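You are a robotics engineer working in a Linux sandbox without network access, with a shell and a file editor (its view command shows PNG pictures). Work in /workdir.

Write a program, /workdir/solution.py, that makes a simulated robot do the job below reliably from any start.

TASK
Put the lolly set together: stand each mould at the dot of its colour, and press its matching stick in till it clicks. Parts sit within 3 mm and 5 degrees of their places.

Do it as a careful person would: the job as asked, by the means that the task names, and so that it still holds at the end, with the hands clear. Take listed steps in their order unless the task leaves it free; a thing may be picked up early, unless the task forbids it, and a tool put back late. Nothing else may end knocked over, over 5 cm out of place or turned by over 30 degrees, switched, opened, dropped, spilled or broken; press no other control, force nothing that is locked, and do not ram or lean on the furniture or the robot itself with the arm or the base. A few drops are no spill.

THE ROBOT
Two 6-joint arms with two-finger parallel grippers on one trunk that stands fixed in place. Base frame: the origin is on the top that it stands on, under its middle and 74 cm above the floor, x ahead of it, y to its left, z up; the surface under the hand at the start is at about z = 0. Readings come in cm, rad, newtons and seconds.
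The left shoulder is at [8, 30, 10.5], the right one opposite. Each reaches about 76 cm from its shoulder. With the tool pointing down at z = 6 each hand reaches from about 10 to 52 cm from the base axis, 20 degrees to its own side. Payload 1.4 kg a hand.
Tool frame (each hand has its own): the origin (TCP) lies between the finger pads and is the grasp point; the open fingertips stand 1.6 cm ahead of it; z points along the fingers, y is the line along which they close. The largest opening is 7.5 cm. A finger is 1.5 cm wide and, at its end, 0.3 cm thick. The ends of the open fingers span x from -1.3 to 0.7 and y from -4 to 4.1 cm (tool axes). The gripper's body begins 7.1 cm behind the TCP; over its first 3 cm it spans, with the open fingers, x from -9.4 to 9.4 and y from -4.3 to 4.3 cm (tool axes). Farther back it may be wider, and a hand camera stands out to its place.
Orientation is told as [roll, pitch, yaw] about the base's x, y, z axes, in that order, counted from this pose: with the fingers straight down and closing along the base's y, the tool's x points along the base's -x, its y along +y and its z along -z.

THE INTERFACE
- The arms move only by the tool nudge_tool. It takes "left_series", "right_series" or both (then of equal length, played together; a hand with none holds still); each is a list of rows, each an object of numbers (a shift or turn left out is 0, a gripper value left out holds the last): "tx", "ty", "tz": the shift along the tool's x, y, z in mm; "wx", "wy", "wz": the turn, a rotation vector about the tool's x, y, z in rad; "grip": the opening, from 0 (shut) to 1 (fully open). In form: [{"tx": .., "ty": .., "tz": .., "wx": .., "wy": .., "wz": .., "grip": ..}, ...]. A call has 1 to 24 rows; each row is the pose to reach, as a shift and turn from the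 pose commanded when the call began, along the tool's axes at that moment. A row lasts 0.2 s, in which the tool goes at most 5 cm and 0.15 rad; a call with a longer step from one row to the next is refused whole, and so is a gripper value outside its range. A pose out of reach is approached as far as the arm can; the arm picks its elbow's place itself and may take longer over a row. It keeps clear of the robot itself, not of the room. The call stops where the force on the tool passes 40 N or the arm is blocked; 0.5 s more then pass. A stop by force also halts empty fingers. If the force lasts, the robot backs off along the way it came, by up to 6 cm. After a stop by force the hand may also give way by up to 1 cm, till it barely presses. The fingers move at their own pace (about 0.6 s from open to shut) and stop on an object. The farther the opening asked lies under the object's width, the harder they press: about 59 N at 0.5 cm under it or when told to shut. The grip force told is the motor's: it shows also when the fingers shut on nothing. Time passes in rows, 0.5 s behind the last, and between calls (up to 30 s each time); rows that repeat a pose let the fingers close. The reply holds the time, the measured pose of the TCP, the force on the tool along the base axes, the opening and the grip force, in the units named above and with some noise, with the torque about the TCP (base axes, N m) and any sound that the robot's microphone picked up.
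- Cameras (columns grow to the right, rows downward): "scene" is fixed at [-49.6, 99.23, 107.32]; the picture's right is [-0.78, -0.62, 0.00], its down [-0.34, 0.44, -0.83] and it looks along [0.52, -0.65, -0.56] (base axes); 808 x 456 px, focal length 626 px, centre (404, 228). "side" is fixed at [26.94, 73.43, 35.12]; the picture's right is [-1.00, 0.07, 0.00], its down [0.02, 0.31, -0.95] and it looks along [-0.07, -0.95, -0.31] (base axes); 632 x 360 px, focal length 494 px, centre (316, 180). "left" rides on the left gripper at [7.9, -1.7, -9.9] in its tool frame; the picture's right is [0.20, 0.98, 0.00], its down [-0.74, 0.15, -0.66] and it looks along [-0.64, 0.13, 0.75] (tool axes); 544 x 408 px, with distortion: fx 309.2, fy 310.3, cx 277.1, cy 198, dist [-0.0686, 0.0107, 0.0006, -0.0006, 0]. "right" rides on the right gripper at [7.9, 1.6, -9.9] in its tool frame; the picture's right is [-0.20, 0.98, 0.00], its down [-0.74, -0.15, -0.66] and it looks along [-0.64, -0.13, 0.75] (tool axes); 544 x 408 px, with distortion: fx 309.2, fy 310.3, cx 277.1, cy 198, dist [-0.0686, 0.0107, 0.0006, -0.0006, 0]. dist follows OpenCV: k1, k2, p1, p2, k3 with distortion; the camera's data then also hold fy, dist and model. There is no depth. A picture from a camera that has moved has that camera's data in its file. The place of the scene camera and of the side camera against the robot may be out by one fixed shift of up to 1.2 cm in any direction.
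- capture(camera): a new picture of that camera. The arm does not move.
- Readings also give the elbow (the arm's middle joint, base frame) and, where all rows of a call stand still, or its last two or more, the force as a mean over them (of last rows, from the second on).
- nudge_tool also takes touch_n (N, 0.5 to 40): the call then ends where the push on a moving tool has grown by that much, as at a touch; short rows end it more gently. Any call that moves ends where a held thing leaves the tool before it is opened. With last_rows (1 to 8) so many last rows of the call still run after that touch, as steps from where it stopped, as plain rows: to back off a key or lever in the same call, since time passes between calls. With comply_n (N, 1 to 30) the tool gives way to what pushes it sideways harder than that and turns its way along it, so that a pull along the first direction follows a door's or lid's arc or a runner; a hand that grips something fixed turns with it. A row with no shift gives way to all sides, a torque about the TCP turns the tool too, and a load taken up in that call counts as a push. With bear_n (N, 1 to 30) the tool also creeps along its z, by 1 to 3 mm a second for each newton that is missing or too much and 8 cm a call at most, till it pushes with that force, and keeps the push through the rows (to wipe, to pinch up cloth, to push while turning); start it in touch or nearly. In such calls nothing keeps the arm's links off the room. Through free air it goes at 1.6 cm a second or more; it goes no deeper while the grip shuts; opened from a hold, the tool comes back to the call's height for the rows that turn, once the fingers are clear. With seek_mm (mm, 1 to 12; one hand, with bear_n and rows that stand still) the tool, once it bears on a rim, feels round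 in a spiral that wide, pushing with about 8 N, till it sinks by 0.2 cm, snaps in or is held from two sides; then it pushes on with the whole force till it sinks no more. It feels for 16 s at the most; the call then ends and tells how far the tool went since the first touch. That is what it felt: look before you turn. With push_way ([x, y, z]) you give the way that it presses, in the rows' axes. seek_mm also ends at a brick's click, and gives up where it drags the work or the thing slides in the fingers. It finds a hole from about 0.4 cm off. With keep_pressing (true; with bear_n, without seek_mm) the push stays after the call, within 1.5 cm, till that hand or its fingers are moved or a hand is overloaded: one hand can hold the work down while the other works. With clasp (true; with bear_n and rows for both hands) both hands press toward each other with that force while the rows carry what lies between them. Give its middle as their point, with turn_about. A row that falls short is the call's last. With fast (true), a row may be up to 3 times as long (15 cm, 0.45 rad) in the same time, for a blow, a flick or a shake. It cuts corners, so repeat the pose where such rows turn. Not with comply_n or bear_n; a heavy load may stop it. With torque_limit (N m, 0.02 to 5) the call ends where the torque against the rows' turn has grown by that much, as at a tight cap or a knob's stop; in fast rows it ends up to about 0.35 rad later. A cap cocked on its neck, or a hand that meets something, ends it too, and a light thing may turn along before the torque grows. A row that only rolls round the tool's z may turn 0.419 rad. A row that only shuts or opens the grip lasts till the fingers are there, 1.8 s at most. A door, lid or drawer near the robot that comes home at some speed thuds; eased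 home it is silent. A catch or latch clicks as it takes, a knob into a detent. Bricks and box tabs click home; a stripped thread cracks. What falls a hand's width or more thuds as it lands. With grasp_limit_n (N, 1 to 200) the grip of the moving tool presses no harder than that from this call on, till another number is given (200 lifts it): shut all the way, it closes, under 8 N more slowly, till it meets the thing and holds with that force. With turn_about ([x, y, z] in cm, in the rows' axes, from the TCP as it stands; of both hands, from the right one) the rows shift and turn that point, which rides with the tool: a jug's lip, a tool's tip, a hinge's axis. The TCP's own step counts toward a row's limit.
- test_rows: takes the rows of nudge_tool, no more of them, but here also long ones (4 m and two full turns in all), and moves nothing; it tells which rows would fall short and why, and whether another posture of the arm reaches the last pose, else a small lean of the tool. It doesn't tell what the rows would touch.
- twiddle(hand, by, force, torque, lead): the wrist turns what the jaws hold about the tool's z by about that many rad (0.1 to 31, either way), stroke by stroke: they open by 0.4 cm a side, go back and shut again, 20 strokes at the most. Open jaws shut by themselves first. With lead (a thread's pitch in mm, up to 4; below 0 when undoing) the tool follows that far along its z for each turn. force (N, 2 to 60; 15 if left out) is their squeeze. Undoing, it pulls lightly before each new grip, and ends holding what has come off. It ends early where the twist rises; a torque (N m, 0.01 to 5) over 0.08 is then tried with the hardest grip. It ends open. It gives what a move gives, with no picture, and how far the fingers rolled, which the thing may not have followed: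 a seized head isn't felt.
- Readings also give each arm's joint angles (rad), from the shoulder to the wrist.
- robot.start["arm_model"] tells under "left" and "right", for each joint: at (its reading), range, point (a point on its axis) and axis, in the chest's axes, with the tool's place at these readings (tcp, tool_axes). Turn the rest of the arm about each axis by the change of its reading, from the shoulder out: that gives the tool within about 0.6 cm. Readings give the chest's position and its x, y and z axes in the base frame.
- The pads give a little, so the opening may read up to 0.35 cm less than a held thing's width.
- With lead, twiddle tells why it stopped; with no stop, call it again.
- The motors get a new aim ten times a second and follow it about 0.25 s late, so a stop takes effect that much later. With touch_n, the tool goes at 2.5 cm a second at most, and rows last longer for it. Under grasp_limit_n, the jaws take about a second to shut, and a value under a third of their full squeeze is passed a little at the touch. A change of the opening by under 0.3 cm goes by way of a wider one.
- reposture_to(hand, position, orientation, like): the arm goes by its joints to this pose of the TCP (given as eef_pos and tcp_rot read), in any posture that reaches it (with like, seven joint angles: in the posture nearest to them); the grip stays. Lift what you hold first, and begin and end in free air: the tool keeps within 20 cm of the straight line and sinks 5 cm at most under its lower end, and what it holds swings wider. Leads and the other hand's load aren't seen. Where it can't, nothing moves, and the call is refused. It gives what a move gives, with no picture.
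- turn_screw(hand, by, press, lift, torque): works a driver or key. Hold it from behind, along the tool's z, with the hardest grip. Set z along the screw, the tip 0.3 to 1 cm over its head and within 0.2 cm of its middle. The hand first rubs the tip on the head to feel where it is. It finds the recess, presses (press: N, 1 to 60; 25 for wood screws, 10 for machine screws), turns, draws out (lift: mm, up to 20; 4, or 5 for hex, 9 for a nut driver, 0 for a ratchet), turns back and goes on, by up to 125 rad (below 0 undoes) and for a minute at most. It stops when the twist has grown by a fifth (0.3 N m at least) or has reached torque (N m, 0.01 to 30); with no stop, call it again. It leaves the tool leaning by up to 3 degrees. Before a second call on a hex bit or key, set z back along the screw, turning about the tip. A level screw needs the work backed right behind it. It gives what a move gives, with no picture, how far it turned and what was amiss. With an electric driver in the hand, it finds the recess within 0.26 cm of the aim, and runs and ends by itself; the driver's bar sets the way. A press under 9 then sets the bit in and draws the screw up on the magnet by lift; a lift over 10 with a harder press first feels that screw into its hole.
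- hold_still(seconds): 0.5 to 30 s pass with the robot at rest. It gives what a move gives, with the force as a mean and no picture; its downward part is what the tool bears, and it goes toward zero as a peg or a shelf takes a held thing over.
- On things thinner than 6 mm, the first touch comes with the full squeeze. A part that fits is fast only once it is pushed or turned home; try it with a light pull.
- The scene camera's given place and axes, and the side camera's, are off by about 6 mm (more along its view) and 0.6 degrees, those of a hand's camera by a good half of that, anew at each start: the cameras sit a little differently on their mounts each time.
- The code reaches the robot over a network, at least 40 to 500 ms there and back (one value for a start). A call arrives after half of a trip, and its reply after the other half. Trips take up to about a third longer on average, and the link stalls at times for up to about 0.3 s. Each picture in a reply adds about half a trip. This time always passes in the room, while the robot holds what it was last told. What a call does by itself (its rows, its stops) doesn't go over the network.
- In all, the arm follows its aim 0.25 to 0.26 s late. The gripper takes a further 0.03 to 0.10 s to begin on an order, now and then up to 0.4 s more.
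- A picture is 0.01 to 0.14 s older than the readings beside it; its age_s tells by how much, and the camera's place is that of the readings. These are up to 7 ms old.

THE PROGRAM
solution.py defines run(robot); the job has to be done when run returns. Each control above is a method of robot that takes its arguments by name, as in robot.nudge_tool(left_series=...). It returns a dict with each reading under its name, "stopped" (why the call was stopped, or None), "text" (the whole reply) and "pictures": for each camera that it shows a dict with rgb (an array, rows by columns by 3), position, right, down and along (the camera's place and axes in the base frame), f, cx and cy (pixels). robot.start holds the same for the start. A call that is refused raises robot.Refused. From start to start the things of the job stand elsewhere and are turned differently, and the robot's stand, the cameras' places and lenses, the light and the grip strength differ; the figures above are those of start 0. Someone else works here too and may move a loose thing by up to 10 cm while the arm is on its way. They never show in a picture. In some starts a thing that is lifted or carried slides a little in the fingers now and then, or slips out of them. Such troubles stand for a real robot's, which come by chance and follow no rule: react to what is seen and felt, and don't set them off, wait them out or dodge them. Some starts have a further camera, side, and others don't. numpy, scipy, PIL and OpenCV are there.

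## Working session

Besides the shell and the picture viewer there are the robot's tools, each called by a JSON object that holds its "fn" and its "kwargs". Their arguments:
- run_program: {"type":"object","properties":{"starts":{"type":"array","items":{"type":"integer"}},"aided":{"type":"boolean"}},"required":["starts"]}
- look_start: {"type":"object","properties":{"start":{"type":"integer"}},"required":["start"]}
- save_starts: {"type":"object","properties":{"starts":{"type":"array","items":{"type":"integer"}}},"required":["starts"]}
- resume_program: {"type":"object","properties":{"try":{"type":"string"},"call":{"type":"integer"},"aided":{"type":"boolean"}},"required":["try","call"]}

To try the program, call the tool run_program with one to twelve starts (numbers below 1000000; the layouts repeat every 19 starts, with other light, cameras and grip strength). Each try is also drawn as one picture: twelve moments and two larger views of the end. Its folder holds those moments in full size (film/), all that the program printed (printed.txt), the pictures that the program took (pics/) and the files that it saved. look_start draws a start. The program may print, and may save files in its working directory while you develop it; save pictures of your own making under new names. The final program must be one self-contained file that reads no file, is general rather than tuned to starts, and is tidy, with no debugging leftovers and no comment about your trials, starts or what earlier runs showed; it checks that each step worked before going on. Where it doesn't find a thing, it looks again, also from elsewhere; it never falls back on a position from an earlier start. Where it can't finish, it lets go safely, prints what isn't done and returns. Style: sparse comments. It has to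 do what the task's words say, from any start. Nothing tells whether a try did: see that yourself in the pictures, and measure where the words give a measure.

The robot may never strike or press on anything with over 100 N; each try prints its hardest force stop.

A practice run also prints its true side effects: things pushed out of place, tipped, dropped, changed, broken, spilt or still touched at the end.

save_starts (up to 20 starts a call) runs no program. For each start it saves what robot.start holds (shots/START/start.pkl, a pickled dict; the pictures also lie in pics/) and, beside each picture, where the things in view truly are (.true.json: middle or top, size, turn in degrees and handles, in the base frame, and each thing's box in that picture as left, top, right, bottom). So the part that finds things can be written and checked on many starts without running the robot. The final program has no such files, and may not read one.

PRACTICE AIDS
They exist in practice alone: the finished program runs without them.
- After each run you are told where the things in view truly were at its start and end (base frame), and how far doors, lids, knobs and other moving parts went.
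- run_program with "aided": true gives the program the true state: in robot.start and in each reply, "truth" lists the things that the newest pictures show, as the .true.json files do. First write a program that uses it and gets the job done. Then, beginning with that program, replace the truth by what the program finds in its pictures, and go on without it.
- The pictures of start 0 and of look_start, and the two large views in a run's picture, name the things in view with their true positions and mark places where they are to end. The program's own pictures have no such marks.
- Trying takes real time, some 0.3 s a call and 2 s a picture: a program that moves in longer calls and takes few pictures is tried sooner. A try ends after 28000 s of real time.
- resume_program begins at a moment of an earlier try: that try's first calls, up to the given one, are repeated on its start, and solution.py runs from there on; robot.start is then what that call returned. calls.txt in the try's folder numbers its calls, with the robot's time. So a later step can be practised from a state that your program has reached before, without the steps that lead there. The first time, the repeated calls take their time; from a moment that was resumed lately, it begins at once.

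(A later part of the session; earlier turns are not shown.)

```bash
cd /workdir/src; sed -n 1,345p d_job.py
```

```text
# ---------------------------------------------------------------- grips

Grip = namedtuple('Grip', 'arm tool opening girth cost')  # tool is the tool's pose in the part's frame

TOP_GRIP = {'mould': tool([0, 0, -0.3], 0, 10), 'stick': tool([0, 0, 2.9], 0, 15)}
SIDE_GRIP_HEIGHTS = {'mould': (-6.6, -7.6, -5.6, -4.0, -2.5, -1.2), 'stick': (-3.4, -4.4, 2.6)}
CAP_CORNERS = (2.0, -2.0, 2.3, -2.3)
PUSHERS = [(180, 2.4, 0), (0, 2.4, 0.2), (90, 0.4, 0.6), (-90, 0.4, 0.6)]  # yaw against the push, opening, cost
PUSH_LEAD = 0.6


def cheapest(options):
    return sorted(options, key=lambda option: option[0])


def gripped(kind, grip):
    """The solids between the pads; a stick gripped along its length is held by cap and plug."""
    if abs(grip[2, 1]) > 0.7:
        return SHAPES[kind][::2]
    return [P for P in SHAPES[kind] if P[:, 2].min() < grip[2, 3] < P[:, 2].max()]


def girth(kind, grip):
    return np.ptp(np.vstack(gripped(kind, grip)) @ grip[:3, 1])


def from_top(grip):
    return grip[2, 2] < -0.75 and grip[2, 3] > -2 and abs(grip[1, 1]) > 0.7


def leaves_top_free(kind, grip):
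    return grip[2, 3] < (-5.0 if kind == 'mould' else -2.6) and grip[2, 0] < -0.6 and grip[2, 2] > -0.2


def grips(kind, T):
    """Ways to grip a part at T, each with a cost."""
    if tilt(T[:3, 2]) < 40:
        for flip, lean in product((np.eye(4), HALF_TURN), (0, 10, -8)):
            yield flip @ TOP_GRIP[kind] @ pose(ry(-lean)), abs(lean) / 20
        return
    lowest = apply(T, np.vstack(SHAPES[kind]))[:, 2].min()
    for axis, sign in product(range(3 if kind == 'stick' else 2), (1, -1)):
        across = sign * T[:3, axis]
        if abs(across[2]) > 0.72:
            continue
        down = across * across[2] - UP
        down /= norm(down)
        R = np.c_[np.cross(across, down), across, down]
        if axis == 2:
            for x, lean in product(CAP_CORNERS, (15, 0, 30, -15, -30)):
                tip = apply(T, [x, 0, -0.25]) + 0.5 * down
                if tip[2] > lowest + 0.45:
                    yield inv(T) @ pose(R @ ry(-lean), tip) @ shift(z=-1.6), 2 * abs(x) - 1.5 + abs(lean) / 60
            continue
        for rank, height in enumerate(SIDE_GRIP_HEIGHTS[kind]):
            p = apply(T, [0, 0, height])
            back = max(0.5, lowest + 2.05 - p[2])
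            for lean in (15, 0, 30, 45, -15) if back < 1.3 else ():
                yield inv(T) @ pose(R @ ry(-lean), p - back * down), 0.2 * rank + abs(lean - 15) / 40 + abs(across[2])


# ---------------------------------------------------------------- the job

PARKED = {'left': tool([24, 32, 18], -20), 'right': tool([22, -34, 18], 20)}
SURVEY = {'left': [((35, 18, 3), -80), ((35, 6, 3), -80)],
          'right': [((34, -16, 3), 0), ((35, -45, 8), -70), ((42, -45, 8), -55)]}
SEARCH_SPOTS = [*product((18, 32, 44), range(-56, 33, 14)), (6, -48), (6, -12), (6, 12)]
MEETING_POINT = [24, -1, 17]
SPARE_SPOTS = [(19, 0), (19, 10), (19, -10)]
PATIENCE = 2400  # seconds after which a setback is no longer made good


class Job:
    def __init__(self, robot):
        self.robot = robot
        readings = dict(robot.start)
        self.left, self.right = self.arms = [Arm(robot, side, readings) for side in ('left', 'right')]
        self.parts = {}  # poses of loose parts, by (kind, colour)
        self.last_seen = {}
        self.rails = {}
        self.fitted = set()
        self.stand = self.slots = None
        self.setbacks = 0
        self.trying, self.failed = [], []  # the tool's poses for the grip under way and for those that failed

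    # ---- what is known

    def seat(self, colour):
        return self.stand @ shift(0, self.slots[colour], SEAT_Z)

    def known(self):
        return {**self.parts, **{key: self.seat(key[1]) for key in self.fitted}}

    def solids(self, keep):
        return [P for key, T in self.known().items() if keep(*key) for P in placed(T, SHAPES[key[0]])]

    def obstacles(self, but=None):
        stand = [] if self.stand is None else [apply(self.stand, block(9.4, 23.6, 0, PLATE_Z))]
        return self.solids(lambda *key: key != but) + stand + list(self.rails.values())

    def others(self, view, kind, colour):
        """Pixels to ignore when looking for a part: the hand, and its like-coloured mate and dot."""
        solids = self.solids(lambda k, c: c == colour and k != kind)
        if self.stand is not None:
            solids.append(apply(self.stand, DOT[0] + [DOT_X, self.slots[colour], 0]))
        return view.hiding(solids)

    def landing(self, origin, way):
        """Where a line down from above comes to just over the table or a known thing."""
        relief = Relief(self.obstacles(), 0.6, 0)
        points = (origin + way * (z - origin[2]) / min(way[2], -0.02) for z in range(14, 0, -1))
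        return next(p for p in points if relief.clearance(p[None]) < 2.5)

    def note(self, kind, colour, T):
        self.parts[kind, colour] = T
        self.last_seen[kind, colour] = middle(kind, T)
        if in_holder(kind, T) and T[2, 3] < SEAT_Z - 0.7:
            self.rails[colour] = apply(T, RAIL)

    # ---- looking

    def see_stand(self, arm, view):
        hidden, seated = view.hidden, {}
        if arm.load:
            kind, _, held = arm.load
            hidden = view.hiding(placed(arm.pose @ held, SHAPES[kind]), 4)
        for kind, colour in self.fitted:
            seated.setdefault(colour, []).extend(placed(shift(0, self.slots[colour], SEAT_Z), SHAPES[kind][:2]))
        guesses = stand_guesses(view, self.slots)
        if self.slots:
            guesses = guesses[:1] + [(self.stand, self.slots, ())]
        fits = [(*fit_stand(view, T, slots, seated, hidden, dots), slots) for T, slots, dots in guesses]
        T, share, slots = max(fits, key=lambda fit: fit[1], default=(None, 0, None))
        if share < 0.5 or tilt(T[:3, 2]) > 10:
            return False
        self.stand, self.slots = arm.level(view, T), slots
        return True

    def see_part(self, view, kind, colour, near=0.5, anew=0.7):
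        """Updates a part's pose if it fits the picture well enough near its last place, or anew."""
        hidden, score = self.others(view, kind, colour), 0
        if (kind, colour) in self.parts:
            T, score = track_part(view, kind, colour, self.parts[kind, colour], hidden)
        if score < near:
            T, rival = find_part(view, kind, colour, hidden)
            if rival < max(anew, score + 0.15):
                return False
        self.note(kind, colour, T)
        return True

    def see_load(self, arm, view, floor=-9.0, fresh=False):
        """Measures how the held part sits in the fingers; the last measure stays unless it has slid."""
        kind, colour, held = arm.load
        closing, loose = abs(held[1, :3]) > 0.7, 3 if fresh else 1
        sigma = np.append(np.where(closing, 0.01 * loose, 0.6), np.where(closing, 6.0, 0.15 * loose))
        before, hidden = arm.pose @ held, self.others(view, kind, colour)
        if (view.cover(placed(before, SHAPES[kind])) & ~hidden).sum() < 1500:
            return before
        T, share = best_of(fit_part(view, kind, colour, before, sigma, hidden, floor, reaches=reaches)
                           for reaches in ((4, 3, 2), (20, 12, 8, 5, 3, 2)))
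        if share < 0.5:
            slid = [arm.pose @ pose(ry(angle), [x, 0, z]) @ held
                    for angle, x, z in product(range(-40, 41, 8), (-1, 0, 1), (-1, 0, 1))]
            seen = view.masks[colour] & ~hidden
            slid.sort(key=lambda S: -overlap(view.cover(placed(S, SHAPES[kind])) & ~hidden, seen))
            T, share = best_of([(T, share)] + [fit_part(view, kind, colour, S, sigma, hidden, floor) for S in slid[:4]])
        if fresh and kind == 'mould':
            T, share = best_of([(T, share + 0.1), fit_part(view, kind, colour, T @ END_FOR_END, sigma, hidden, floor)])
        if share < 0.35:
            raise Setback(f'the {colour} {kind} is not seen in the hand')
        rim, tip = ring(4.8, 2.6, 0), np.array([[0, 0, -LENGTH[kind]]])
        rim_moved, tip_moved = (norm(view.project(apply(T, P)) - view.project(apply(before, P)), axis=1).mean()
                                for P in (rim, tip))
        tip_shows = apply(T, tip)[0, 2] > floor + 0.1 and view.shows(view.project(apply(T, tip)), hidden)[0]
        if fresh or rim_moved > 2 or tip_shows and tip_moved > 1:
            arm.load = kind, colour, inv(arm.pose) @ T
        return arm.pose @ arm.load[2]

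    def look_at(self, arm, spot, yaw):
        """Takes a picture with the spot just over the fingers."""
        goal = tool([*spot[:2], 23 if arm.load else 18], yaw) @ shift(x=6)
        for _ in range(2):
            camera = arm.leaning(goal) @ arm.mount
            sight = camera[:3, :3] @ [0, -0.3, 1]
            seen = camera[:3, 3] + sight * (spot[2] - camera[2, 3]) / min(sight[2], -0.4)
            goal = shift(*(spot - seen)[:2]) @ goal
        self.travel(arm, arm.leaning(goal, most=40), floor=3.5 if arm.load else SEAT_Z + 4.5)
        return arm.look()

    def lookouts(self, arm, spot, turns):
        """Pictures of a spot from the sides that the arm reaches."""
        for turn in turns:
            try:
                yield self.look_at(arm, spot, heading(spot - arm.base) + turn + 7 * (self.setbacks % 3))
            except OutOfReach:
                pass

    def sweep(self, first, arms):
        """Pictures of the whole table, beginning around a given spot."""
        spots = sorted((np.array([x, y, 2.0]) for x, y in SEARCH_SPOTS), key=lambda spot: norm(spot - first))
        turns = (0, -60, 60)
        for spot, turn in [(self.landing(first, -UP), t) for t in turns] + [(s, t) for t in turns for s in spots]:
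            arm = min(arms, key=lambda arm: norm(spot - arm.base))
            for view in self.lookouts(arm, spot, [turn]):
                yield arm, view

    def survey(self):
        for arm in self.arms:
            arm.calibrate(self.robot.start['pictures'][arm.side])
            arm.move(arm.leaning(shift(z=18 - arm.pose[2, 3]) @ arm.pose))
        for arm, kind in zip(self.arms, SHAPES):
            for spot, yaw in SURVEY[arm.side]:
                view = self.look_at(arm, np.array(spot), yaw)
                if arm is self.right and self.stand is None:
                    self.see_stand(arm, view)
                for colour in COLOURS:
                    if (kind, colour) in self.parts:
                        self.see_part(view, kind, colour, 0.8, 0.8)
                    elif not self.see_part(view, kind, colour, anew=0.55):
                        self.last_seen[kind, colour] = np.array(spot)
        if self.stand is None:
            self.find_stand()

    def find_stand(self):
        first = np.array(SURVEY['right'][0][0]) if self.stand is None else self.stand[:3, 3]
        for arm, view in self.sweep(first, [self.right]):
            if self.see_stand(arm, view):
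                return view
        raise Setback('the stand is not found')

    def view_slot(self, colour):
        view = self.look_at(self.right, self.seat(colour)[:3, 3] - 2 * UP, self.facing())
        if not self.see_stand(self.right, view):
            self.find_stand()
            view = self.look_at(self.right, self.seat(colour)[:3, 3] - 2 * UP, self.facing())
            self.see_stand(self.right, view)
        return view

    def see_seated(self, kind, colour):
        """The pose of a part that shows at or just over its seat, else None."""
        view, seat = self.view_slot(colour), self.seat(colour)
        floor = seat[2, 3] - (0.65 if kind == 'stick' else SEAT_Z - PLATE_Z - 0.3)
        T, share = fit_part(view, kind, colour, seat, [0.04, 0.1, 0.5, 2, 2, 3], view.hidden, floor)
        top = view.cover([apply(T, SHAPES['stick'][1])]) & ~view.hidden
        return T if share > 0.45 and (kind == 'mould' or overlap(top & view.masks[colour], top) > 0.75) else None

    def facing(self):
        """The yaw that faces the row of slots from the right arm's side."""
        across = self.stand[:3, 0]
        return heading(across * np.sign(across @ (self.stand[:3, 3] - self.right.base)))

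    def sights(self, arm, view, kind, colour):
        """The blobs in a picture that could be a lost part."""
        self.see_stand(arm, view)
        hidden, mate = self.others(view, kind, colour), 'stick' if kind == 'mould' else 'mould'
        if (mate, colour) in self.known():
            T, score = track_part(view, mate, colour, self.known()[mate, colour], view.hidden)
            if score > 0.35:
                hidden = hidden | view.hiding(placed(T, SHAPES[mate]))
        return [(view, blob, hidden) for blob in sorted(view.blobs(colour, hidden, 150), key=lambda b: -b.sum())
                if on_table(view.at_height(centroid(blob), 3))]

    def study(self, arm, kind, colour, spot):
        """Looks at a spot from several sides for a lost part."""
        found = []
        for view in self.lookouts(arm, spot, (-50, 50, 0)):
            sights = self.sights(arm, view, kind, colour)
            found += sorted(sights, key=lambda s: norm(centroid(s[1]) - view.project(spot)) / s[1].sum() ** 0.5)[:1]
        T, score = solve_part(found, kind, colour) if len(found) > 1 else (None, 0)
        if score > 0.55 and on_table(middle(kind, T)):
            self.note(kind, colour, T)
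        return (kind, colour) in self.parts

    def search(self, kind, colour):
        if norm((self.last_seen[kind, colour] - self.seat(colour)[:3, 3])[:2]) < 5:
            T = self.see_seated(kind, colour)
            if T is not None:
                return self.note(kind, colour, T)
        studied = []
        for arm, view in self.sweep(self.last_seen[kind, colour], self.arms):
            for _, blob, _ in self.sights(arm, view, kind, colour):
                spot = self.landing(view.T[:3, 3], view.ray(centroid(blob)))
                if sum(norm(spot - other) < 5 for other in studied) < 2:
                    studied.append(spot)
                    if self.study(arm, kind, colour, spot):
                        return
        raise NotFound(f'the {colour} {kind} is not found')

    # ---- moving about

    def travel(self, arm, goal, opening=None, alone=True, floor=3.5):
        """Goes up, across and down, clear of all known things and of the other hand."""
        other = self.left if arm is self.right else self.right
        route = arm.route(goal)
        if alone and min(norm((T - other.pose)[:2, 3]) for T in route) < 28:
            self.park(other)
        relief, points = Relief(self.obstacles(), 2.0, floor), arm.points()
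        height = max(T[2, 3] + 1.2 - relief.clearance(apply(T, points)) for T in route)
        way = []
        for T in route:
            with suppress(OutOfReach):
                way.append(arm.leaning(shift(z=height - T[2, 3]) @ T) if T[2, 3] < height else T)
        arm.move(*way, goal, grip=opening)
        arm.tare()

    def park(self, arm):
        goal = arm.leaning(shift(z=5 if arm.load else 0) @ PARKED[arm.side])
        if apart(arm.pose, goal)[0] > 3:
            self.travel(arm, goal, alone=False)

    def either_way(self, arm, T, grip):
        """Of a part's two like poses, the one that the arm grips with the least turn of its wrist."""
        return min((T, T @ HALF_TURN), key=lambda P: arm.twist(P @ grip))

    # ---- fetching

    def plan_grip(self, kind, colour, T):
        """The best grip on a part at T that an arm reaches and that has room for the fingers."""
        floor, options = apply(T, np.vstack(SHAPES[kind]))[:, 2].min(), []
        reliefs = [(Relief(self.obstacles((kind, colour)), margin, floor), cost) for margin, cost in ((0.4, 0), (0, 1.5))]
        for grip, cost in grips(kind, T):
            size, G = girth(kind, grip), T @ grip
            cost += 0.3 * sum(np.less(apart(G, F), (1.5, 12)).all() for F in self.failed) ** 2
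            own = [apply(T, P) for P in SHAPES[kind] if not any(P is Q for Q in gripped(kind, grip))]
            room = 9 if from_top(grip) else Relief(own, 0.2, -9).clearance(apply(G, hand_points(size)))
            for (relief, tight), (rank, spare) in product(reliefs, enumerate((2.6, 1.6, 0.8))):
                clear = min(room, relief.clearance(apply(G, hand_points(size + spare))))
                for arm in self.arms if clear > -0.7 else ():
                    direct = from_top(grip) if arm is self.right else leaves_top_free(kind, grip)
                    total = cost + tight + 0.3 * rank + 3 * max(0, 0.1 - clear) + 0.2 * arm.twist(G) + 2 * (not direct)
                    options.append(Grip(arm, grip, size + spare, size, total))
        for grip in sorted(options, key=lambda grip: grip.cost):
            with suppress(OutOfReach):
                if all(grip.arm.reaches(T @ grip.tool @ pose(rz(turn))) for turn in (-5, 5)):
                    grip.arm.leaning(shift(z=7) @ T @ grip.tool, most=20)
                    return grip
        raise NoRoom(f'there is no way to grip the {colour} {kind}')

    def pushes(self, kind, colour):
        """Pushes along a lying mould that give room for a grip: cost, arm, tool pose, opening, shift."""
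        T = self.parts[kind, colour]
        centre = middle(kind, T)
        relief = Relief(self.obstacles((kind, colour)), 0.2, centre[2] - 1.3)
        for end, length in product((1, -1), (3, 5, 7, 10, 13)):
            yaw = heading(end * T[:3, 2])
```

```bash
cd /workdir/src; sed -n 345,690p d_job.py
```

```text
            yaw = heading(end * T[:3, 2])
            ahead = rz(yaw)[:, 0]
            lane = apply(pose(rz(yaw), centre), list(product(np.arange(4, length + 5.5), (-1.5, 0, 1.5), [-0.8])))
            if relief.clearance(lane) < 0 or not on_table(lane[-1]):
                continue
            try:
                gain = self.plan_grip(kind, colour, shift(*((length - 1) * ahead)) @ T).cost + 0.2 * length
            except NoRoom:
                continue
            for (turn, opening, cost), lean in product(PUSHERS, (0, 15, 30)):
                G = tool(-0.2 * UP, yaw + turn, lean) @ shift(-0.4, 0, -1.6)
                P = apply(G, hand_points(opening))
                start = centre - ahead * (LENGTH[kind] / 2 + PUSH_LEAD + (P[P[:, 2] < 1.4] @ ahead).max())
                if all(relief.clearance(P + start + run * ahead) > 0.2 for run in range(length + 1)):
                    for arm in self.arms:
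                        G_start = shift(*start) @ G
                        yield gain + cost + lean / 40 + 0.2 * arm.twist(G_start), arm, G_start, opening, length * ahead

    def make_room(self, kind, colour):
        """Pushes a hemmed-in mould into the open; failing that, the part is to be looked at anew."""
        T = self.parts[kind, colour]
        lying = kind == 'mould' and abs(T[2, 2]) < 0.3
        for _, arm, G, opening, way in cheapest(self.pushes(kind, colour)) if lying else ():
            if all(arm.reaches(shift(*step) @ G) for step in (0 * UP, 4 * UP, 1.2 * way)):
                self.travel(arm, arm.leaning(shift(z=6) @ G), opening)
                for height in (2.8, 0):
                    self.watch(arm, kind, colour, 0.3)
                    moved = middle(kind, self.parts[kind, colour]) - middle(kind, T)
                    goal = shift(*(moved + height * UP)) @ G
                    if norm(moved) > 2 or arm.reach_to(goal) > 0.7:
                        raise Setback(f'the fingers do not get behind the {colour} {kind}')
                arm.move(shift(*(way + (PUSH_LEAD + 0.5) * way / norm(way))) @ goal, step=1.0)
                self.note(kind, colour, shift(*way) @ self.parts[kind, colour])
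                return arm.move(shift(*(-1.5 * way / norm(way))) @ arm.pose, step=1.0)
        del self.parts[kind, colour]
        raise Setback(f'there is no way to grip the {colour} {kind}')

    def watch(self, arm, kind, colour, near):
        """Looks again at the part to pick and at its neighbours; gives how far it has moved."""
        view, before = arm.look(), self.parts[kind, colour]
        if not self.see_part(view, kind, colour, near):
            del self.parts[kind, colour]
            raise Setback(f'the {colour} {kind} is not where it was')
        for key, T in list(self.parts.items()):
            if key != (kind, colour) and view.shows(view.project([middle(key[0], T)]), view.hidden)[0]:
                self.see_part(view, *key, near=0.7)
        return apart(before, self.parts[kind, colour])

    def grasp(self, kind, colour):
        def goal(height):
            G = self.parts[kind, colour] @ grip.tool
            away = UP - G[:3, 1] * G[2, 1]
            aside = max(0, apply(inv(grip.tool), middle(kind, np.eye(4)))[0] - 1) if height > 5 else 0
            return arm.leaning(shift(*(height * away / norm(away))) @ G @ shift(x=aside))

        for look in range(4):
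            grip = self.plan_grip(kind, colour, self.parts[kind, colour])
            arm, self.trying = grip.arm, [self.parts[kind, colour] @ grip.tool]
            distance, angle = apart(arm.pose, goal(7))
            if look and distance < 2 and angle < 15:
                break
            self.travel(arm, goal(7), grip.opening)
            self.watch(arm, kind, colour, 0.45)
        if abs(arm.width - grip.opening) > 0.3:
            arm.open(grip.opening)
        for height in (3.5, 0, 0):
            arm.reach_to(goal(height))
            distance, angle = self.watch(arm, kind, colour, 0.3)
            if distance > 1.5 or angle > 15:
                raise Setback(f'the {colour} {kind} has moved')
            if apart(arm.pose, goal(0))[0] < 0.3:
                break
        if apart(arm.pose, goal(0))[0] > 1.0:
            raise NoRoom(f'the fingers do not get round the {colour} {kind}')
        arm.take(kind, colour, self.parts.pop((kind, colour)), grip.girth)
        self.trying = []
        return arm

    def way_out(self, kind, T):
        """The level shift that draws a part out from under the stand's plate."""
        P = apply(inv(self.stand) @ T, filled(SHAPES[kind]))
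        side, low = np.sign(P[:, 0].mean()), P[(abs(P[:, 1]) < 11.7) & (P[:, 2] < PLATE_Z - 1)]
        return side * max(0, 5.5 - (side * low[:, 0]).min(initial=9)) * self.stand[:3, 0]

    def lift(self, arm):
        kind, _, held = arm.load
        start, T = arm.pose, arm.pose @ held
        upright = from_top(inv(held))
        out = 0 * UP if upright else self.way_out(kind, T)
        if out.any():
            start, T = (shift(*out) @ P for P in (start, T))
            arm.move(shift(z=0.8) @ arm.pose, arm.leaning(shift(z=0.8) @ start), step=1.0)
        for rise in (2, 4, 6.5):
            way = T[:3, 2] if upright else UP
            arm.nudge(arm.leaning(shift(*(rise * way)) @ start, T[:3, 3] - 0.8 * UP))
        self.see_load(arm, arm.look(), T[2, 3] if upright and kind == 'stick' else -9, True)

    def lay_down(self, arm):
        """Puts the load on the free table between the arms, where the left hand can take it."""
        kind, colour, held = arm.load
        relief, points, options = Relief(self.obstacles(), 3, 0), arm.points(), []
        for (rank, spot), yaw, lean in product(enumerate(SPARE_SPOTS), range(-180, 180, 15), range(0, 61, 15)):
            G = tool([*spot, 0], yaw, lean)
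            G[2, 3] = -apply(G, points)[:, 2].min()
            T = G @ held
            turn = abs((heading(T[:3, 2]) + 240) % 360 - 180)
            if relief.clearance(apply(G, points)) > -0.1:
                options.append((middle(kind, T)[2] + turn / 60 + 0.3 * rank, G))
        goal = next((G for _, G in cheapest(options) if arm.reaches(G)), None)
        if goal is None:
            raise Setback(f'there is no room to put the {colour} {kind} down')
        self.travel(arm, arm.leaning(shift(z=4) @ goal))
        arm.reach_to(shift(z=0.1) @ goal)
        self.let_go(arm, 7.5)

    def let_go(self, arm, opening):
        kind, colour, held = arm.load
        self.note(kind, colour, arm.pose @ held)
        arm.open(opening)
        arm.move(arm.leaning(shift(z=4.5) @ arm.pose), step=1.5)

    def meeting(self):
        """The pose of the left hand's load at which the right hand can take it from the top."""
        left, right = self.arms
        kind, colour, held = left.load
        quarter = min(range(4), key=lambda k: (rz(90 * k) @ held[2, :3])[1])
        relief = Relief(self.obstacles(), 2.0, 0)
        for tip in (55, 45, 65, 35, 75):
            T = pose(rx(tip) @ rz(90 * quarter), MEETING_POINT)
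            if (T @ TOP_GRIP[kind])[:3, 0] @ [1, 0, 1] > 0:
                T, held, quarter = T @ HALF_TURN, held @ HALF_TURN, quarter + 2
            points = np.vstack([apply(T @ inv(held), left.points()), apply(T @ TOP_GRIP[kind], hand_points(5))])
            T = shift(z=max(0, 1.5 - relief.clearance(points))) @ T
            if left.reaches(T @ inv(held)) and all(right.reaches(T @ TOP_GRIP[kind] @ shift(z=z)) for z in (0, -5)):
                left.load = kind, colour, held
                return T
        raise Setback(f'the {colour} {kind} cannot be handed over')

    def hand_over(self):
        left, right = self.arms
        self.travel(left, self.meeting() @ inv(left.load[2]))
        T = self.see_load(left, left.look())
        kind, colour, held = left.load
        hand = placed(inv(held), hand_solids(left.width)) if kind == 'mould' else []
        self.travel(right, right.leaning(T @ TOP_GRIP[kind] @ shift(2.5, 0, -9)), 4.8, alone=False)
        for back in (4.5, 0, 0):
            view = right.look()
            hidden, near = view.hiding(placed(T, hand)), grown(silhouette(view, kind, T), 30)
            blobs = [blob for blob in view.blobs(colour, view.hidden, 300) if (blob & near).any()]
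            guesses = [T] + [centred(view, kind, T, blob, hidden)[0] for blob in blobs]
            for _ in range(2):
                fits = [fit_part(view, kind, colour, G, [1, 1, 1, 6, 6, 6], view.hiding(placed(G, hand)))
                        for G in guesses]
                guesses = [G for G, _ in fits]
            T, share = best_of(fits)
            if share < 0.5:
                raise Setback(f'the {colour} {kind} is not seen for the handover')
            right.reach_to(T @ TOP_GRIP[kind] @ shift(back / 5, 0, -back))
        right.take(kind, colour, T, girth(kind, TOP_GRIP[kind]))
        left.open(7.5)
        left.move(left.pose @ shift(2, 0, -6))
        self.see_load(right, right.look(), fresh=True)
        self.park(left)

    def fetch(self, kind, colour):
        """Gets a part into the right hand, held from the top."""
        for _ in range(9):
            holder = next((arm for arm in self.arms if arm.load), None)
            if holder is self.right and from_top(inv(holder.load[2])):
                return
            if holder is self.left and leaves_top_free(kind, inv(holder.load[2])):
                self.hand_over()
            elif holder:
                self.lay_down(holder)
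            else:
                if (kind, colour) not in self.parts:
                    self.search(kind, colour)
                try:
                    arm = self.grasp(kind, colour)
                except NoRoom:
                    self.make_room(kind, colour)
                    continue
                if not self.entered(arm):
                    self.lift(arm)
        raise Setback(f'the {colour} {kind} cannot be fetched')

    # ---- fitting

    def offset(self):
        """The pose of the right hand's load in its seat's frame."""
        _, colour, held = self.right.load
        return inv(self.either_way(self.right, self.seat(colour), inv(held))) @ self.right.pose @ held

    def entered(self, arm, within=3.0):
        """Whether the arm holds a stick that is in its mould, within so much of its seat."""
        if arm is not self.right or not arm.load or arm.load[0] != 'stick':
            return False
        off = self.offset()
        return norm(off[:2, 3]) < 2 and -1 < off[2, 3] < within and tilt(off[:3, 2]) < 25

    def over_seat(self, height):
        """The right tool's pose that holds its load so high over the seat."""
        kind, colour, held = self.right.load
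        seat = self.either_way(self.right, self.seat(colour), inv(held))
        mouth = PLATE_Z - SEAT_Z if kind == 'mould' else 0
        pivot = apply(seat, [0, 0, max(mouth, height - LENGTH[kind])])
        return self.right.leaning(seat @ shift(z=height) @ inv(held), pivot)

    def measure(self, needed=True):
        view, before = self.right.look(), self.seat(self.right.load[1])
        if not self.see_stand(self.right, view) and needed:
            raise Setback('the stand is not seen')
        if apart(before, self.seat(self.right.load[1]))[0] > 2:
            raise Setback('the stand has moved')
        self.see_load(self.right, view, self.stand[2, 3] + PLATE_Z + 0.2)
        return self.offset()

    def step_to(self, height, firm=1.0):
        self.right.nudge(self.over_seat(height), firm)
        off = self.measure()
        if norm(apply(off, [0, 0, -3])[:2]) > 1.3:
            raise Setback('the part is beside its place')
        return off

    def line_up(self, high, low, point, within, firm=1.0):
        """Creeps down between two heights till a point of the load is over its place."""
        for height in np.linspace(high, low, 6):
            off = self.step_to(height, firm)
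            if (abs(apply(off, [0, 0, point])[:2]) < within).all() and abs(heading(off[:3, 0])) < 1.5:
                break

    def approach(self, height):
        self.see_load(self.right, self.view_slot(self.right.load[1]))
        self.travel(self.right, self.over_seat(height))
        self.measure(needed=False)

    def stand_mould(self):
        self.approach(8.5)
        for _ in range(3):
            self.step_to(7.2)
            self.line_up(6.5, 6.0, -8.8, [0.13, 0.08])
            if self.step_to(4.2)[2, 3] > 5.0:
                continue
            for height in (2.5, 1.2, 0.4, -0.4):
                off = self.step_to(height)
            if off[2, 3] < 0.4:
                return self.let_go(self.right, 4.2)
        raise Setback('the mould does not go in')

    def press_stick(self):
        arm = self.right
        arm.clicked = False
        if not self.entered(arm):
            self.approach(7.7)
            self.line_up(6.9, 6.3, -5.75, [0.4, 0.3])
            for height in (4.5, 3.2, 2.0):
                self.step_to(height, 2)
            self.line_up(1.4, 0.9, -0.7, [0.12, 0.08], 2)
        for depth in (0.3, -0.3, -0.8, -1.3, -1.8, -2.3):
            if not arm.clicked:
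                self.step_to(depth, 2.5)
        arm.move(arm.pose)
        self.let_go(arm, 3.0)
        return arm.clicked

    def in_seat(self, kind, colour, within):
        T = self.see_seated(kind, colour)
        return T is not None and apart(self.seat(colour), T)[0] < within and apart(self.seat(colour), T)[1] < 5

    def fit(self, kind, colour):
        """Brings a part to its seat, going on from wherever a setback has left it."""
        key, presses, misses, clicked = (kind, colour), 0, 0, False
        for attempt in range(8):
            try:
                if attempt % 3 == 2:
                    self.empty_hands()
                self.fetch(kind, colour)
                if kind == 'mould':
                    self.stand_mould()
                else:
                    clicked, presses = self.press_stick() or clicked, presses + 1
                home = self.in_seat(kind, colour, 0.6 if clicked else 0.35)
                if home and (kind == 'mould' or clicked or presses > 2):
                    del self.parts[key]
                    self.fitted.add(key)
                    return
                raise Setback(f'the {colour} {kind} is not home')
            except (Setback, self.robot.Refused, LinAlgError) as setback:
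                print('Trying again:', setback)
                self.regroup(key)
                misses += isinstance(setback, NotFound)
                if misses == 2 or self.right.readings['time'] > PATIENCE:
                    break
        self.empty_hands()

    def regroup(self, key):
        """Brings both hands up into free air after a setback."""
        self.setbacks += 1
        self.failed, self.trying = self.failed + self.trying, []
        for arm in self.arms[::-1]:
            with suppress(Setback, self.robot.Refused):
                if self.entered(arm, 1.1):  # lifting it would draw the mould up too
                    self.let_go(arm, 3.0)
                elif not arm.load and arm.pose[2, 3] < 17:
                    arm.move(arm.leaning(arm.pose @ shift(z=-4)), step=1.5)
                for _ in range(3):
                    if arm.pose[2, 3] < (18 if arm.load else 14):
                        arm.move(arm.leaning(shift(z=3.5) @ arm.pose), step=1.5)
                if not arm.load and arm.width < 7:
                    arm.open(7.5)
            if arm.dropped_at is not None:
                self.last_seen[key], arm.dropped_at = arm.dropped_at, None

    def empty_hands(self):
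        for arm in self.arms:
            if arm.load:
                with suppress(Setback, self.robot.Refused):
                    self.lay_down(arm)

    def run(self):
        self.survey()
        order = sorted(COLOURS, key=lambda colour: -self.seat(colour)[1, 3])
        for _, kind, colour in product(range(2), SHAPES, order):
            ready = kind == 'mould' or ('mould', colour) in self.fitted
            if ready and (kind, colour) not in self.fitted and not any(arm.load for arm in self.arms):
                self.fit(kind, colour)


def run(robot):
    job = Job(robot)
    try:
        job.run()
    except Exception as error:
        print('Stopped:', error)
        job.empty_hands()
    for arm in job.arms:
        with suppress(Setback, robot.Refused):
            job.park(arm)
    undone = [f'{colour} {kind}' for kind, colour in product(SHAPES, COLOURS) if (kind, colour) not in job.fitted]
    print('Not in place: ' + ', '.join(undone) if undone else 'The lolly set is together.')
```

```bash
cd /workdir/src; cat b_vis.py
```

```text
# ---------------------------------------------------------------- pictures

def flat(P):
    return P[..., :2] / np.maximum(P[..., 2:], 1e-2)


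def hull(P):
    return cv2.convexHull(flat(P).astype(np.float32), returnPoints=False)[:, 0]


def sample(image, uv):
    uv = uv.astype(np.float32)
    return cv2.remap(image, uv[..., 0], uv[..., 1], cv2.INTER_LINEAR, borderMode=cv2.BORDER_REPLICATE)


def grown(mask, pixels):
    return cv2.dilate(mask.astype(np.uint8), np.ones((2 * pixels + 1,) * 2, np.uint8)) > 0


def centroid(mask):
    m = cv2.moments(mask.astype(np.uint8), True)
    return np.array([m['m10'], m['m01']]) / max(m['m00'], 1)


def colour_balance(picture):
    rgb = np.asarray(picture['rgb'], np.float32) / 255
    hue, sat, val = cv2.split(cv2.cvtColor(rgb, cv2.COLOR_RGB2HSV))
    wood = rgb[(hue > 20) & (hue < 43) & (sat > 0.42) & (sat < 0.72) & (val > 0.4)]
    if len(wood) < 2000:
        return np.ones(3)
    gains = WOOD / np.median(wood / wood[:, :1], axis=0)
    return gains / gains.mean()


class View:
    """One picture, with its camera's pose and the pixels that the hand hides."""

    def __init__(self, picture, gains):
        self.image = (np.asarray(picture['rgb']) * gains).astype(np.float32)
        self.size = self.image.shape[:2]
        self.f = np.array([picture['f'], picture.get('fy', picture['f'])])
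        self.c = np.array([picture['cx'], picture['cy']])
        self.dist = np.array(picture.get('dist', np.zeros(5)), float)
        axes = np.array([picture['right'], picture['down'], picture['along']], float).T
        self.T = pose(Rotation.from_matrix(axes).as_matrix(), picture['position'])
        self.hidden = np.zeros(self.size, bool)
        self.smooth = cv2.GaussianBlur(self.image, (0, 0), 0.7)
        hue, sat, val = cv2.split(cv2.cvtColor(self.smooth / 255, cv2.COLOR_RGB2HSV))
        vivid = sat * val > np.where(sat > 0.7, 0.04, 0.07)
        self.masks = {colour: vivid & np.any([((hue - low) % 360 < high - low) & (sat > least)
                                              for low, high, least in ranges], axis=0)
                      for colour, ranges in COLOURS.items()}
        glare = grown(np.asarray(picture['rgb'])[..., 0] > 245, 1)  # overexposed wood looks pale yellow
        self.masks['yellow'] &= ~glare | (sat > 0.58)

    def pixels(self, P):
        """Projects points given in the camera's frame."""
        x, y = np.moveaxis(flat(P), -1, 0)
        k1, k2, p1, p2, k3 = self.dist
        r2 = np.minimum(x * x + y * y, 2.5)
        g = 1 + r2 * (k1 + r2 * (k2 + r2 * k3))
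        return np.stack([x * g + 2 * p1 * x * y + p2 * (r2 + 2 * x * x),
                         y * g + 2 * p2 * x * y + p1 * (r2 + 2 * y * y)], -1) * self.f + self.c

    def project(self, points):
        return self.pixels(apply(inv(self.T), points))

    def ray(self, uv):
        K = np.array([[self.f[0], 0, self.c[0]], [0, self.f[1], self.c[1]], [0, 0, 1]])
        d = np.append(cv2.undistortPoints(np.array([[uv]], float), K, self.dist), 1)
        return self.T[:3, :3] @ d / norm(d)

    def at_height(self, uv, z):
        d = self.ray(uv)
        return self.T[:3, 3] + d * (z - self.T[2, 3]) / min(d[2], -0.02)

    def cover(self, solids):
        """The pixels that convex solids cover."""
        mask = np.zeros(self.size, np.uint8)
        t = np.arange(4)[None, :, None] / 4
        for P in placed(inv(self.T), solids):
            if P[:, 2].min() > 0.5:
                H = P[hull(P)]
                rim = (H[:, None] * (1 - t) + np.roll(H, -1, 0)[:, None] * t).reshape(-1, 3)
                corners = np.round(np.clip(self.pixels(rim), -3000, 3000) * 8).astype(np.int32)
                cv2.fillPoly(mask, [corners], 1, cv2.LINE_8, 3)
        return mask > 0

    def hiding(self, solids, margin=3):
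        return self.hidden | grown(self.cover(solids), margin)

    def shows(self, uv, hidden):
        u, v = np.round(np.clip(uv, -10, 1e4)).astype(int).T
        ok = (u >= 4) & (u < self.size[1] - 4) & (v >= 4) & (v < self.size[0] - 4)
        ok[ok] = ~hidden[v[ok], u[ok]]
        return ok

    def blobs(self, colour, hidden, least=12):
        mask = (self.masks[colour] & ~hidden).astype(np.uint8)
        for operation in (cv2.MORPH_OPEN, cv2.MORPH_CLOSE):
            mask = cv2.morphologyEx(mask, operation, np.ones((3, 3)))
        n, labels, stats, _ = cv2.connectedComponentsWithStats(mask)
        return [labels == i for i in range(1, n) if stats[i, cv2.CC_STAT_AREA] >= least]

    def outline(self, solids, T):
        """Points and directions along the silhouette, in the solids' own frame."""
        C = inv(self.T) @ T
        rims = [P[hull(apply(C, P))] for P in solids]
        polygons = [flat(apply(C, R)) * self.f for R in rims]
        points, ways = [], []
        for R, polygon in zip(rims, polygons):
            sides = norm(np.roll(polygon, -1, 0) - polygon, axis=1)
            run = np.append(0, np.cumsum(sides))
            at = np.arange(1.5, run[-1], max(3.0, run[-1] / 400))
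            k = np.searchsorted(run, at) - 1
            D = (np.roll(R, -1, 0) - R)[k]
            P = R[k] + D * ((at - run[k]) / sides[k])[:, None]
            q = flat(apply(C, P)) * self.f
            free = np.ones(len(P), bool)
            for other in polygons:
                if other is not polygon:
                    e = np.roll(other, -1, 0) - other
                    n = np.c_[e[:, 1], -e[:, 0]] / (norm(e, axis=1)[:, None] + 1e-9)
                    free &= (q @ n.T - (other * n).sum(1)).max(1) > 1.0
            points.append(P[free])
            ways.append(D[free])
        return np.vstack(points), np.vstack(ways)

    def edges_near(self, uv, n, reach, mask):
        """Offsets along n to where the mask ends or, with no mask, the picture darkens."""
        t = np.arange(-reach - 3, reach + 3.01, 0.5)
        at = uv[:, None] + t[None, :, None] * n[:, None]
        aside = np.c_[-n[:, 1], n[:, 0]][:, None]
        profile = sum(sample(self.image, at + k * aside) for k in (-1, 0, 1)) / 3
        step = profile[:, :-3] - profile[:, 3:]
        t = (t[:-3] + t[3:]) / 2
        strength = norm(step, axis=2) / 1.7
        if mask is None:
            strength, gate = strength * (step.sum(2) > 0), 1
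        else:
            m = np.pad(sample(mask.astype(np.float32), at), ((0, 0), (4, 4)), mode='edge')
            gate = (0.5 + 0.5 * np.maximum(m[:, :-11], m[:, 2:-9])) * (1 - m[:, 10:-1])
        peak = np.zeros(strength.shape, bool)
        peak[:, 2:-2] = (strength[:, 2:-2] >= strength[:, 1:-3]) & (strength[:, 2:-2] > strength[:, 3:-1])
        score = np.sqrt(strength) * gate * peak * np.exp(-0.5 * (t / reach) ** 2) * (abs(t) <= reach + 0.5)
        i, k = np.arange(len(uv)), np.clip(score.argmax(1), 2, len(t) - 3)
        a, b, c = strength[i, k - 2], strength[i, k], strength[i, k + 2]
        offset = t[k] + np.clip(0.5 * (a - c) / np.minimum(a - 2 * b + c, -1e-6), -0.5, 0.5)
        return offset, (score[i, k] > 1.5) & (b > 7)

    def align(self, T, prior, sigma, P, targets, n, scale):
        """Robust Gauss-Newton steps that bring model points P onto their target edges."""
        sigma = np.append(sigma[:3], np.radians(sigma[3:]))
        for _ in range(3):
            C = inv(self.T) @ T
            X = apply(C, P)
            uv = self.pixels(X)
            miss = ((uv - targets) * n).sum(1)
            G = np.stack([((self.pixels(X + 1e-4 * C[:3, k]) - uv) * n).sum(1) / 1e-4 for k in range(3)], 1)
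            J = np.c_[G, np.cross(P, G)]
            weight = 0.5 / (1 + (miss / scale) ** 2) ** 2
            off = inv(prior) @ T
            pull = np.append(off[:3, 3], rotvec(off)) / sigma ** 2
            d = -np.linalg.solve(J.T @ (J * weight[:, None]) + np.diag(sigma ** -2.0), J.T @ (weight * miss) + pull)
            T = T @ pose(rot(d[3:]), d[:3])
        return T, ((self.project(apply(T, P)) - targets) * n).sum(1)

    def fit(self, edges, prior, sigma, start=None, reaches=(12, 8, 5, 3, 2)):
        """Fits a pose to the picture; gives it with the share of the edges in view that agree.

        edges(T) lists (points, directions, colour mask, hidden pixels); sigma is the
        prior's spread along and about its own axes, in cm and degrees.
        """
        T = prior if start is None else start
        for reach in reaches:
            found, seen = [], 0
            for P, D, mask, hidden in edges(T):
                uv = self.project(apply(T, P))
                e = self.project(apply(T, P + 1e-3 * D)) - uv
                n = np.c_[e[:, 1], -e[:, 0]] / (norm(e, axis=1)[:, None] + 1e-12)
                k = self.shows(uv, hidden)
                if k.any():
                    offset, ok = self.edges_near(uv[k], n[k], reach, mask)
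                    found.append(np.c_[P[k], uv[k] + offset[:, None] * n[k], n[k]][ok])
                    seen += k.sum()
            if seen < 25:
                return T, 0.0
            F = np.vstack(found)
            T, miss = self.align(T, prior, sigma, F[:, :3], F[:, 3:5], F[:, 5:], 0.7 * reach)
        return T, (abs(miss) < 1.0).sum() / seen


def fit_mount(view, side, width):
    """Where the camera sits on the hand, from the outline of the open fingers."""
    s = view.smooth
    dark = (s.max(2) < 95) & (s[..., 0] > s[..., 2] - 4) & (np.ptp(s, axis=2) < 30)
    fingers = finger_solids(width)

    def edges(T):
        P, D = view.outline(fingers, T)
        k = (P[:, 2] > -5.3) & (view.project(apply(T, P))[:, 1] < 300)
        return [(P[k], D[k], dark, view.hidden)]

    T, share = view.fit(edges, view.T @ inv(MOUNTS[side]), [0.35] * 3 + [0.3] * 3, reaches=(24, 16, 10, 6, 3, 2))
    return inv(T) @ view.T, share


def fit_part(view, kind, colour, prior, sigma, hidden, floor=-9.0, **options):
    """Fits a part's silhouette, and a mould's inner rim, leaving out what lies under the floor height."""

    def edges(T):
        P, D = view.outline(SHAPES[kind], T)
        k = apply(T, P)[:, 2] > floor
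        groups = [(P[k], D[k], view.masks[colour], hidden)]
        eye = apply(inv(T), view.T[:3, 3])
        if kind == 'mould' and eye[2] > 1:
            P, D = INNER_RIM
            k = (np.cross(D, UP) * (eye - P)).sum(1) > 0.15 * norm(D, axis=1) * norm(eye)
            groups.append((P[k], D[k], None, hidden))
        return groups

    return view.fit(edges, prior, sigma, **options)


def in_holder(kind, T):
    return kind == 'stick' and tilt(T[:3, 2]) < 25


def silhouette(view, kind, T):
    return view.cover(placed(T, SHAPES[kind][:2 if in_holder(kind, T) else None]))


def overlap(a, b):
    return np.count_nonzero(a & b) / max(np.count_nonzero(a | b), 1)


def middle(kind, T):
    return apply(T, [0, 0, -4.4 if kind == 'mould' else 0.8])


def centred(view, kind, T, blob, hidden, level=False):
    """Shifts a pose, level or across the view, till its silhouette sits on the blob."""
    aim = centroid(blob)
    for i in range(3):
        p = middle(kind, T)
        uv = view.project(p)
        if i:
            uv = uv + aim - centroid(cover)
        else:
            uv = aim
        q = view.at_height(uv, p[2]) if level else view.T[:3, 3] + view.ray(uv) * norm(p - view.T[:3, 3])
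        T = shift(*(q - p)) @ T
        cover = silhouette(view, kind, T) & ~hidden
        if not cover.any():
            break
    return T, overlap(cover, blob)


def on_table(p):
    return 0 < p[0] < 55 and -66 < p[1] < 44


def refit(view, kind, colour, guess, blob, hidden, spread=2.5):
    """Fits a pose to a blob; the score, up to 1, weighs both its edges and its area."""
    upright = abs(guess[:3, :3].T @ UP)
    floor = guess[2, 3] - 0.7 if in_holder(kind, guess) else -9
    if kind == 'mould' and tilt(guess[:3, 2]) < 25 and abs(guess[2, 3] - SEAT_Z - 1) < 2:
        floor = PLATE_Z
    T, share = fit_part(view, kind, colour, guess, [1.0] * 3 + list(spread + 8 * upright), hidden, floor)
    return T, share * overlap(silhouette(view, kind, T) & ~hidden, blob)


def best_of(fits):
    return max(fits, key=lambda fit: fit[1], default=(None, 0.0))


def best_refit(view, kind, colour, guesses, blob, hidden):
    """The best fit from some guesses; a mould's two ends look much alike, so both are tried."""
    T, score = best_of(refit(view, kind, colour, guess, blob, hidden) for guess in guesses)
    if score and kind == 'mould' and tilt(T[:3, 2]) > 25:
        rival = refit(view, kind, colour, T @ END_FOR_END, blob, hidden)
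        if rival[1] > score + 0.08:
            return rival
    return T, score


def find_part(view, kind, colour, hidden):
    """The best pose in the picture for a part that rests as it was laid out."""
    fits = []
    for blob in view.blobs(colour, hidden, 40):
        T, _ = centred(view, kind, RESTS[kind], blob, hidden, True)
        if on_table(middle(kind, T)) and 0.25 < blob.sum() / (silhouette(view, kind, T).sum() + 1) < 2.5:
            guesses = [centred(view, kind, pose(rz(yaw)) @ RESTS[kind], blob, hidden, True)
                       for yaw in range(0, 360, 15)]
            guesses = [guess for guess, match in sorted(guesses, key=lambda g: -g[1])[:5] if match > 0.5]
            fits.append(best_refit(view, kind, colour, guesses, blob, hidden))
    return best_of(fits)


def track_part(view, kind, colour, T, hidden):
    """A part's pose near the one last seen."""
    near = grown(silhouette(view, kind, T), 6)
    blobs = [blob for blob in view.blobs(colour, hidden, 40) if (blob & near).any()]
    if not blobs:
        return None, 0.0
    blob = np.any(blobs, axis=0)
    return best_refit(view, kind, colour, [T, centred(view, kind, T, blob, hidden)[0]], blob, hidden)


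def crossing(sights):
    """The point nearest to the rays through the blobs' middles."""
    rays = [(view.T[:3, 3], view.ray(centroid(blob))) for view, blob, _ in sights]
    across = [np.eye(3) - np.outer(d, d) for _, d in rays]
    return np.linalg.solve(sum(across), sum(A @ eye for A, (eye, _) in zip(across, rays)))


def solve_part(sights, kind, colour):
    """A part's pose, however it lies, from sights of it (view, blob, hidden) from several sides."""
    centre = crossing(sights)
    guesses = [pose(R, centre - R @ middle(kind, np.eye(4))) for R in ATTITUDES]
    for n, keep in zip(range(1, len(sights) + 1), (120, 24, 12)):
        guesses.sort(key=lambda T: -sum(centred(view, kind, T, *rest)[1] for view, *rest in sights[:n]))
        del guesses[keep:]
    fits = []
    for T in guesses:
        for spread in (8, 1):
            scores = []
            for view, blob, hidden in sights[::-1]:
                T, score = refit(view, kind, colour, centred(view, kind, T, blob, hidden)[0], blob, hidden, spread)
                scores.append(score)
        fits.append((T, np.mean(scores)))
    return best_of(fits)


def find_dots(view):
    dots = []
    for colour in COLOURS:
        for blob in view.blobs(colour, view.hidden):
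            uv = centroid(blob)
            p = view.at_height(uv, PLATE_Z)
            expected = cv2.contourArea(view.project(DOT[0] + p * [1, 1, 0]).astype(np.float32))
            if 0.55 < blob.sum() / (expected + 1e-6) < 1.8:
                dots.append((colour, p, uv))
    return dots


def stand_guesses(view, slots):
    """Poses of the stand that its dots suggest, each with the slots by colour and the dots used."""
    dots, guesses = find_dots(view), []
    for (ca, a, _), (cb, b, _) in permutations(dots, 2):
        ya, yb = (slots[ca], slots[cb]) if slots else SLOT_YS[[0, 3]]
        if ca == cb or yb < ya or not 0.8 < norm(b - a) / (yb - ya) < 1.25:
            continue
        T = pose(rz(heading(b - a) - 90), (a + b) / 2) @ shift(-DOT_X, -(ya + yb) / 2, -PLATE_Z)
        used = {}
        for y in SLOT_YS:
            spot = a + (b - a) * (y - ya) / (yb - ya)
            used.update({c: (y, uv) for c, p, uv in dots
                         if norm(p - spot) < 0.9 and (not slots or slots[c] == y)})
        if slots or len({y for y, _ in used.values()}) == 4:
            guesses.append((T, slots or {c: y for c, (y, _) in used.items()}, list(used.values())))
    return sorted(guesses, key=lambda guess: -len(guess[2]))[:4]


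def fit_stand(view, prior, slots, seated, hidden, dots):
    """Fits the stand's plate, holes and dots, and the parts seated in it (solids by colour)."""
    sigma, start = [3, 3, 1.5, 3, 3, 8], prior
    if dots:
        P = np.repeat([[DOT_X, y, PLATE_Z] for y, _ in dots], 2, 0)
        targets = np.repeat([uv for _, uv in dots], 2, 0)
        start, _ = view.align(prior, prior, sigma, P, targets, np.tile(np.eye(2), (len(dots), 1)), 30)

    def edges(T):
        behind = hidden | grown(view.cover(placed(T, sum(seated.values(), []))), 4)
        groups = [(*PLATE, None, behind)]
        for colour, y in slots.items():
            groups.append((HOLE[0] + [0, y, 0], HOLE[1], None, behind))
            groups.append((DOT[0] + [DOT_X, y, 0], DOT[1], view.masks[colour], behind))
        for colour, solids in seated.items():
            P, D = (part[::3] for part in view.outline(solids, T))
            k = P[:, 2] > PLATE_Z + 0.3
            groups.append((P[k], D[k], view.masks[colour], hidden))
        return groups

    return view.fit(edges, prior, sigma, start, (12, 8, 5, 3, 2) if dots else (20, 12, 8, 5, 3, 2))
```

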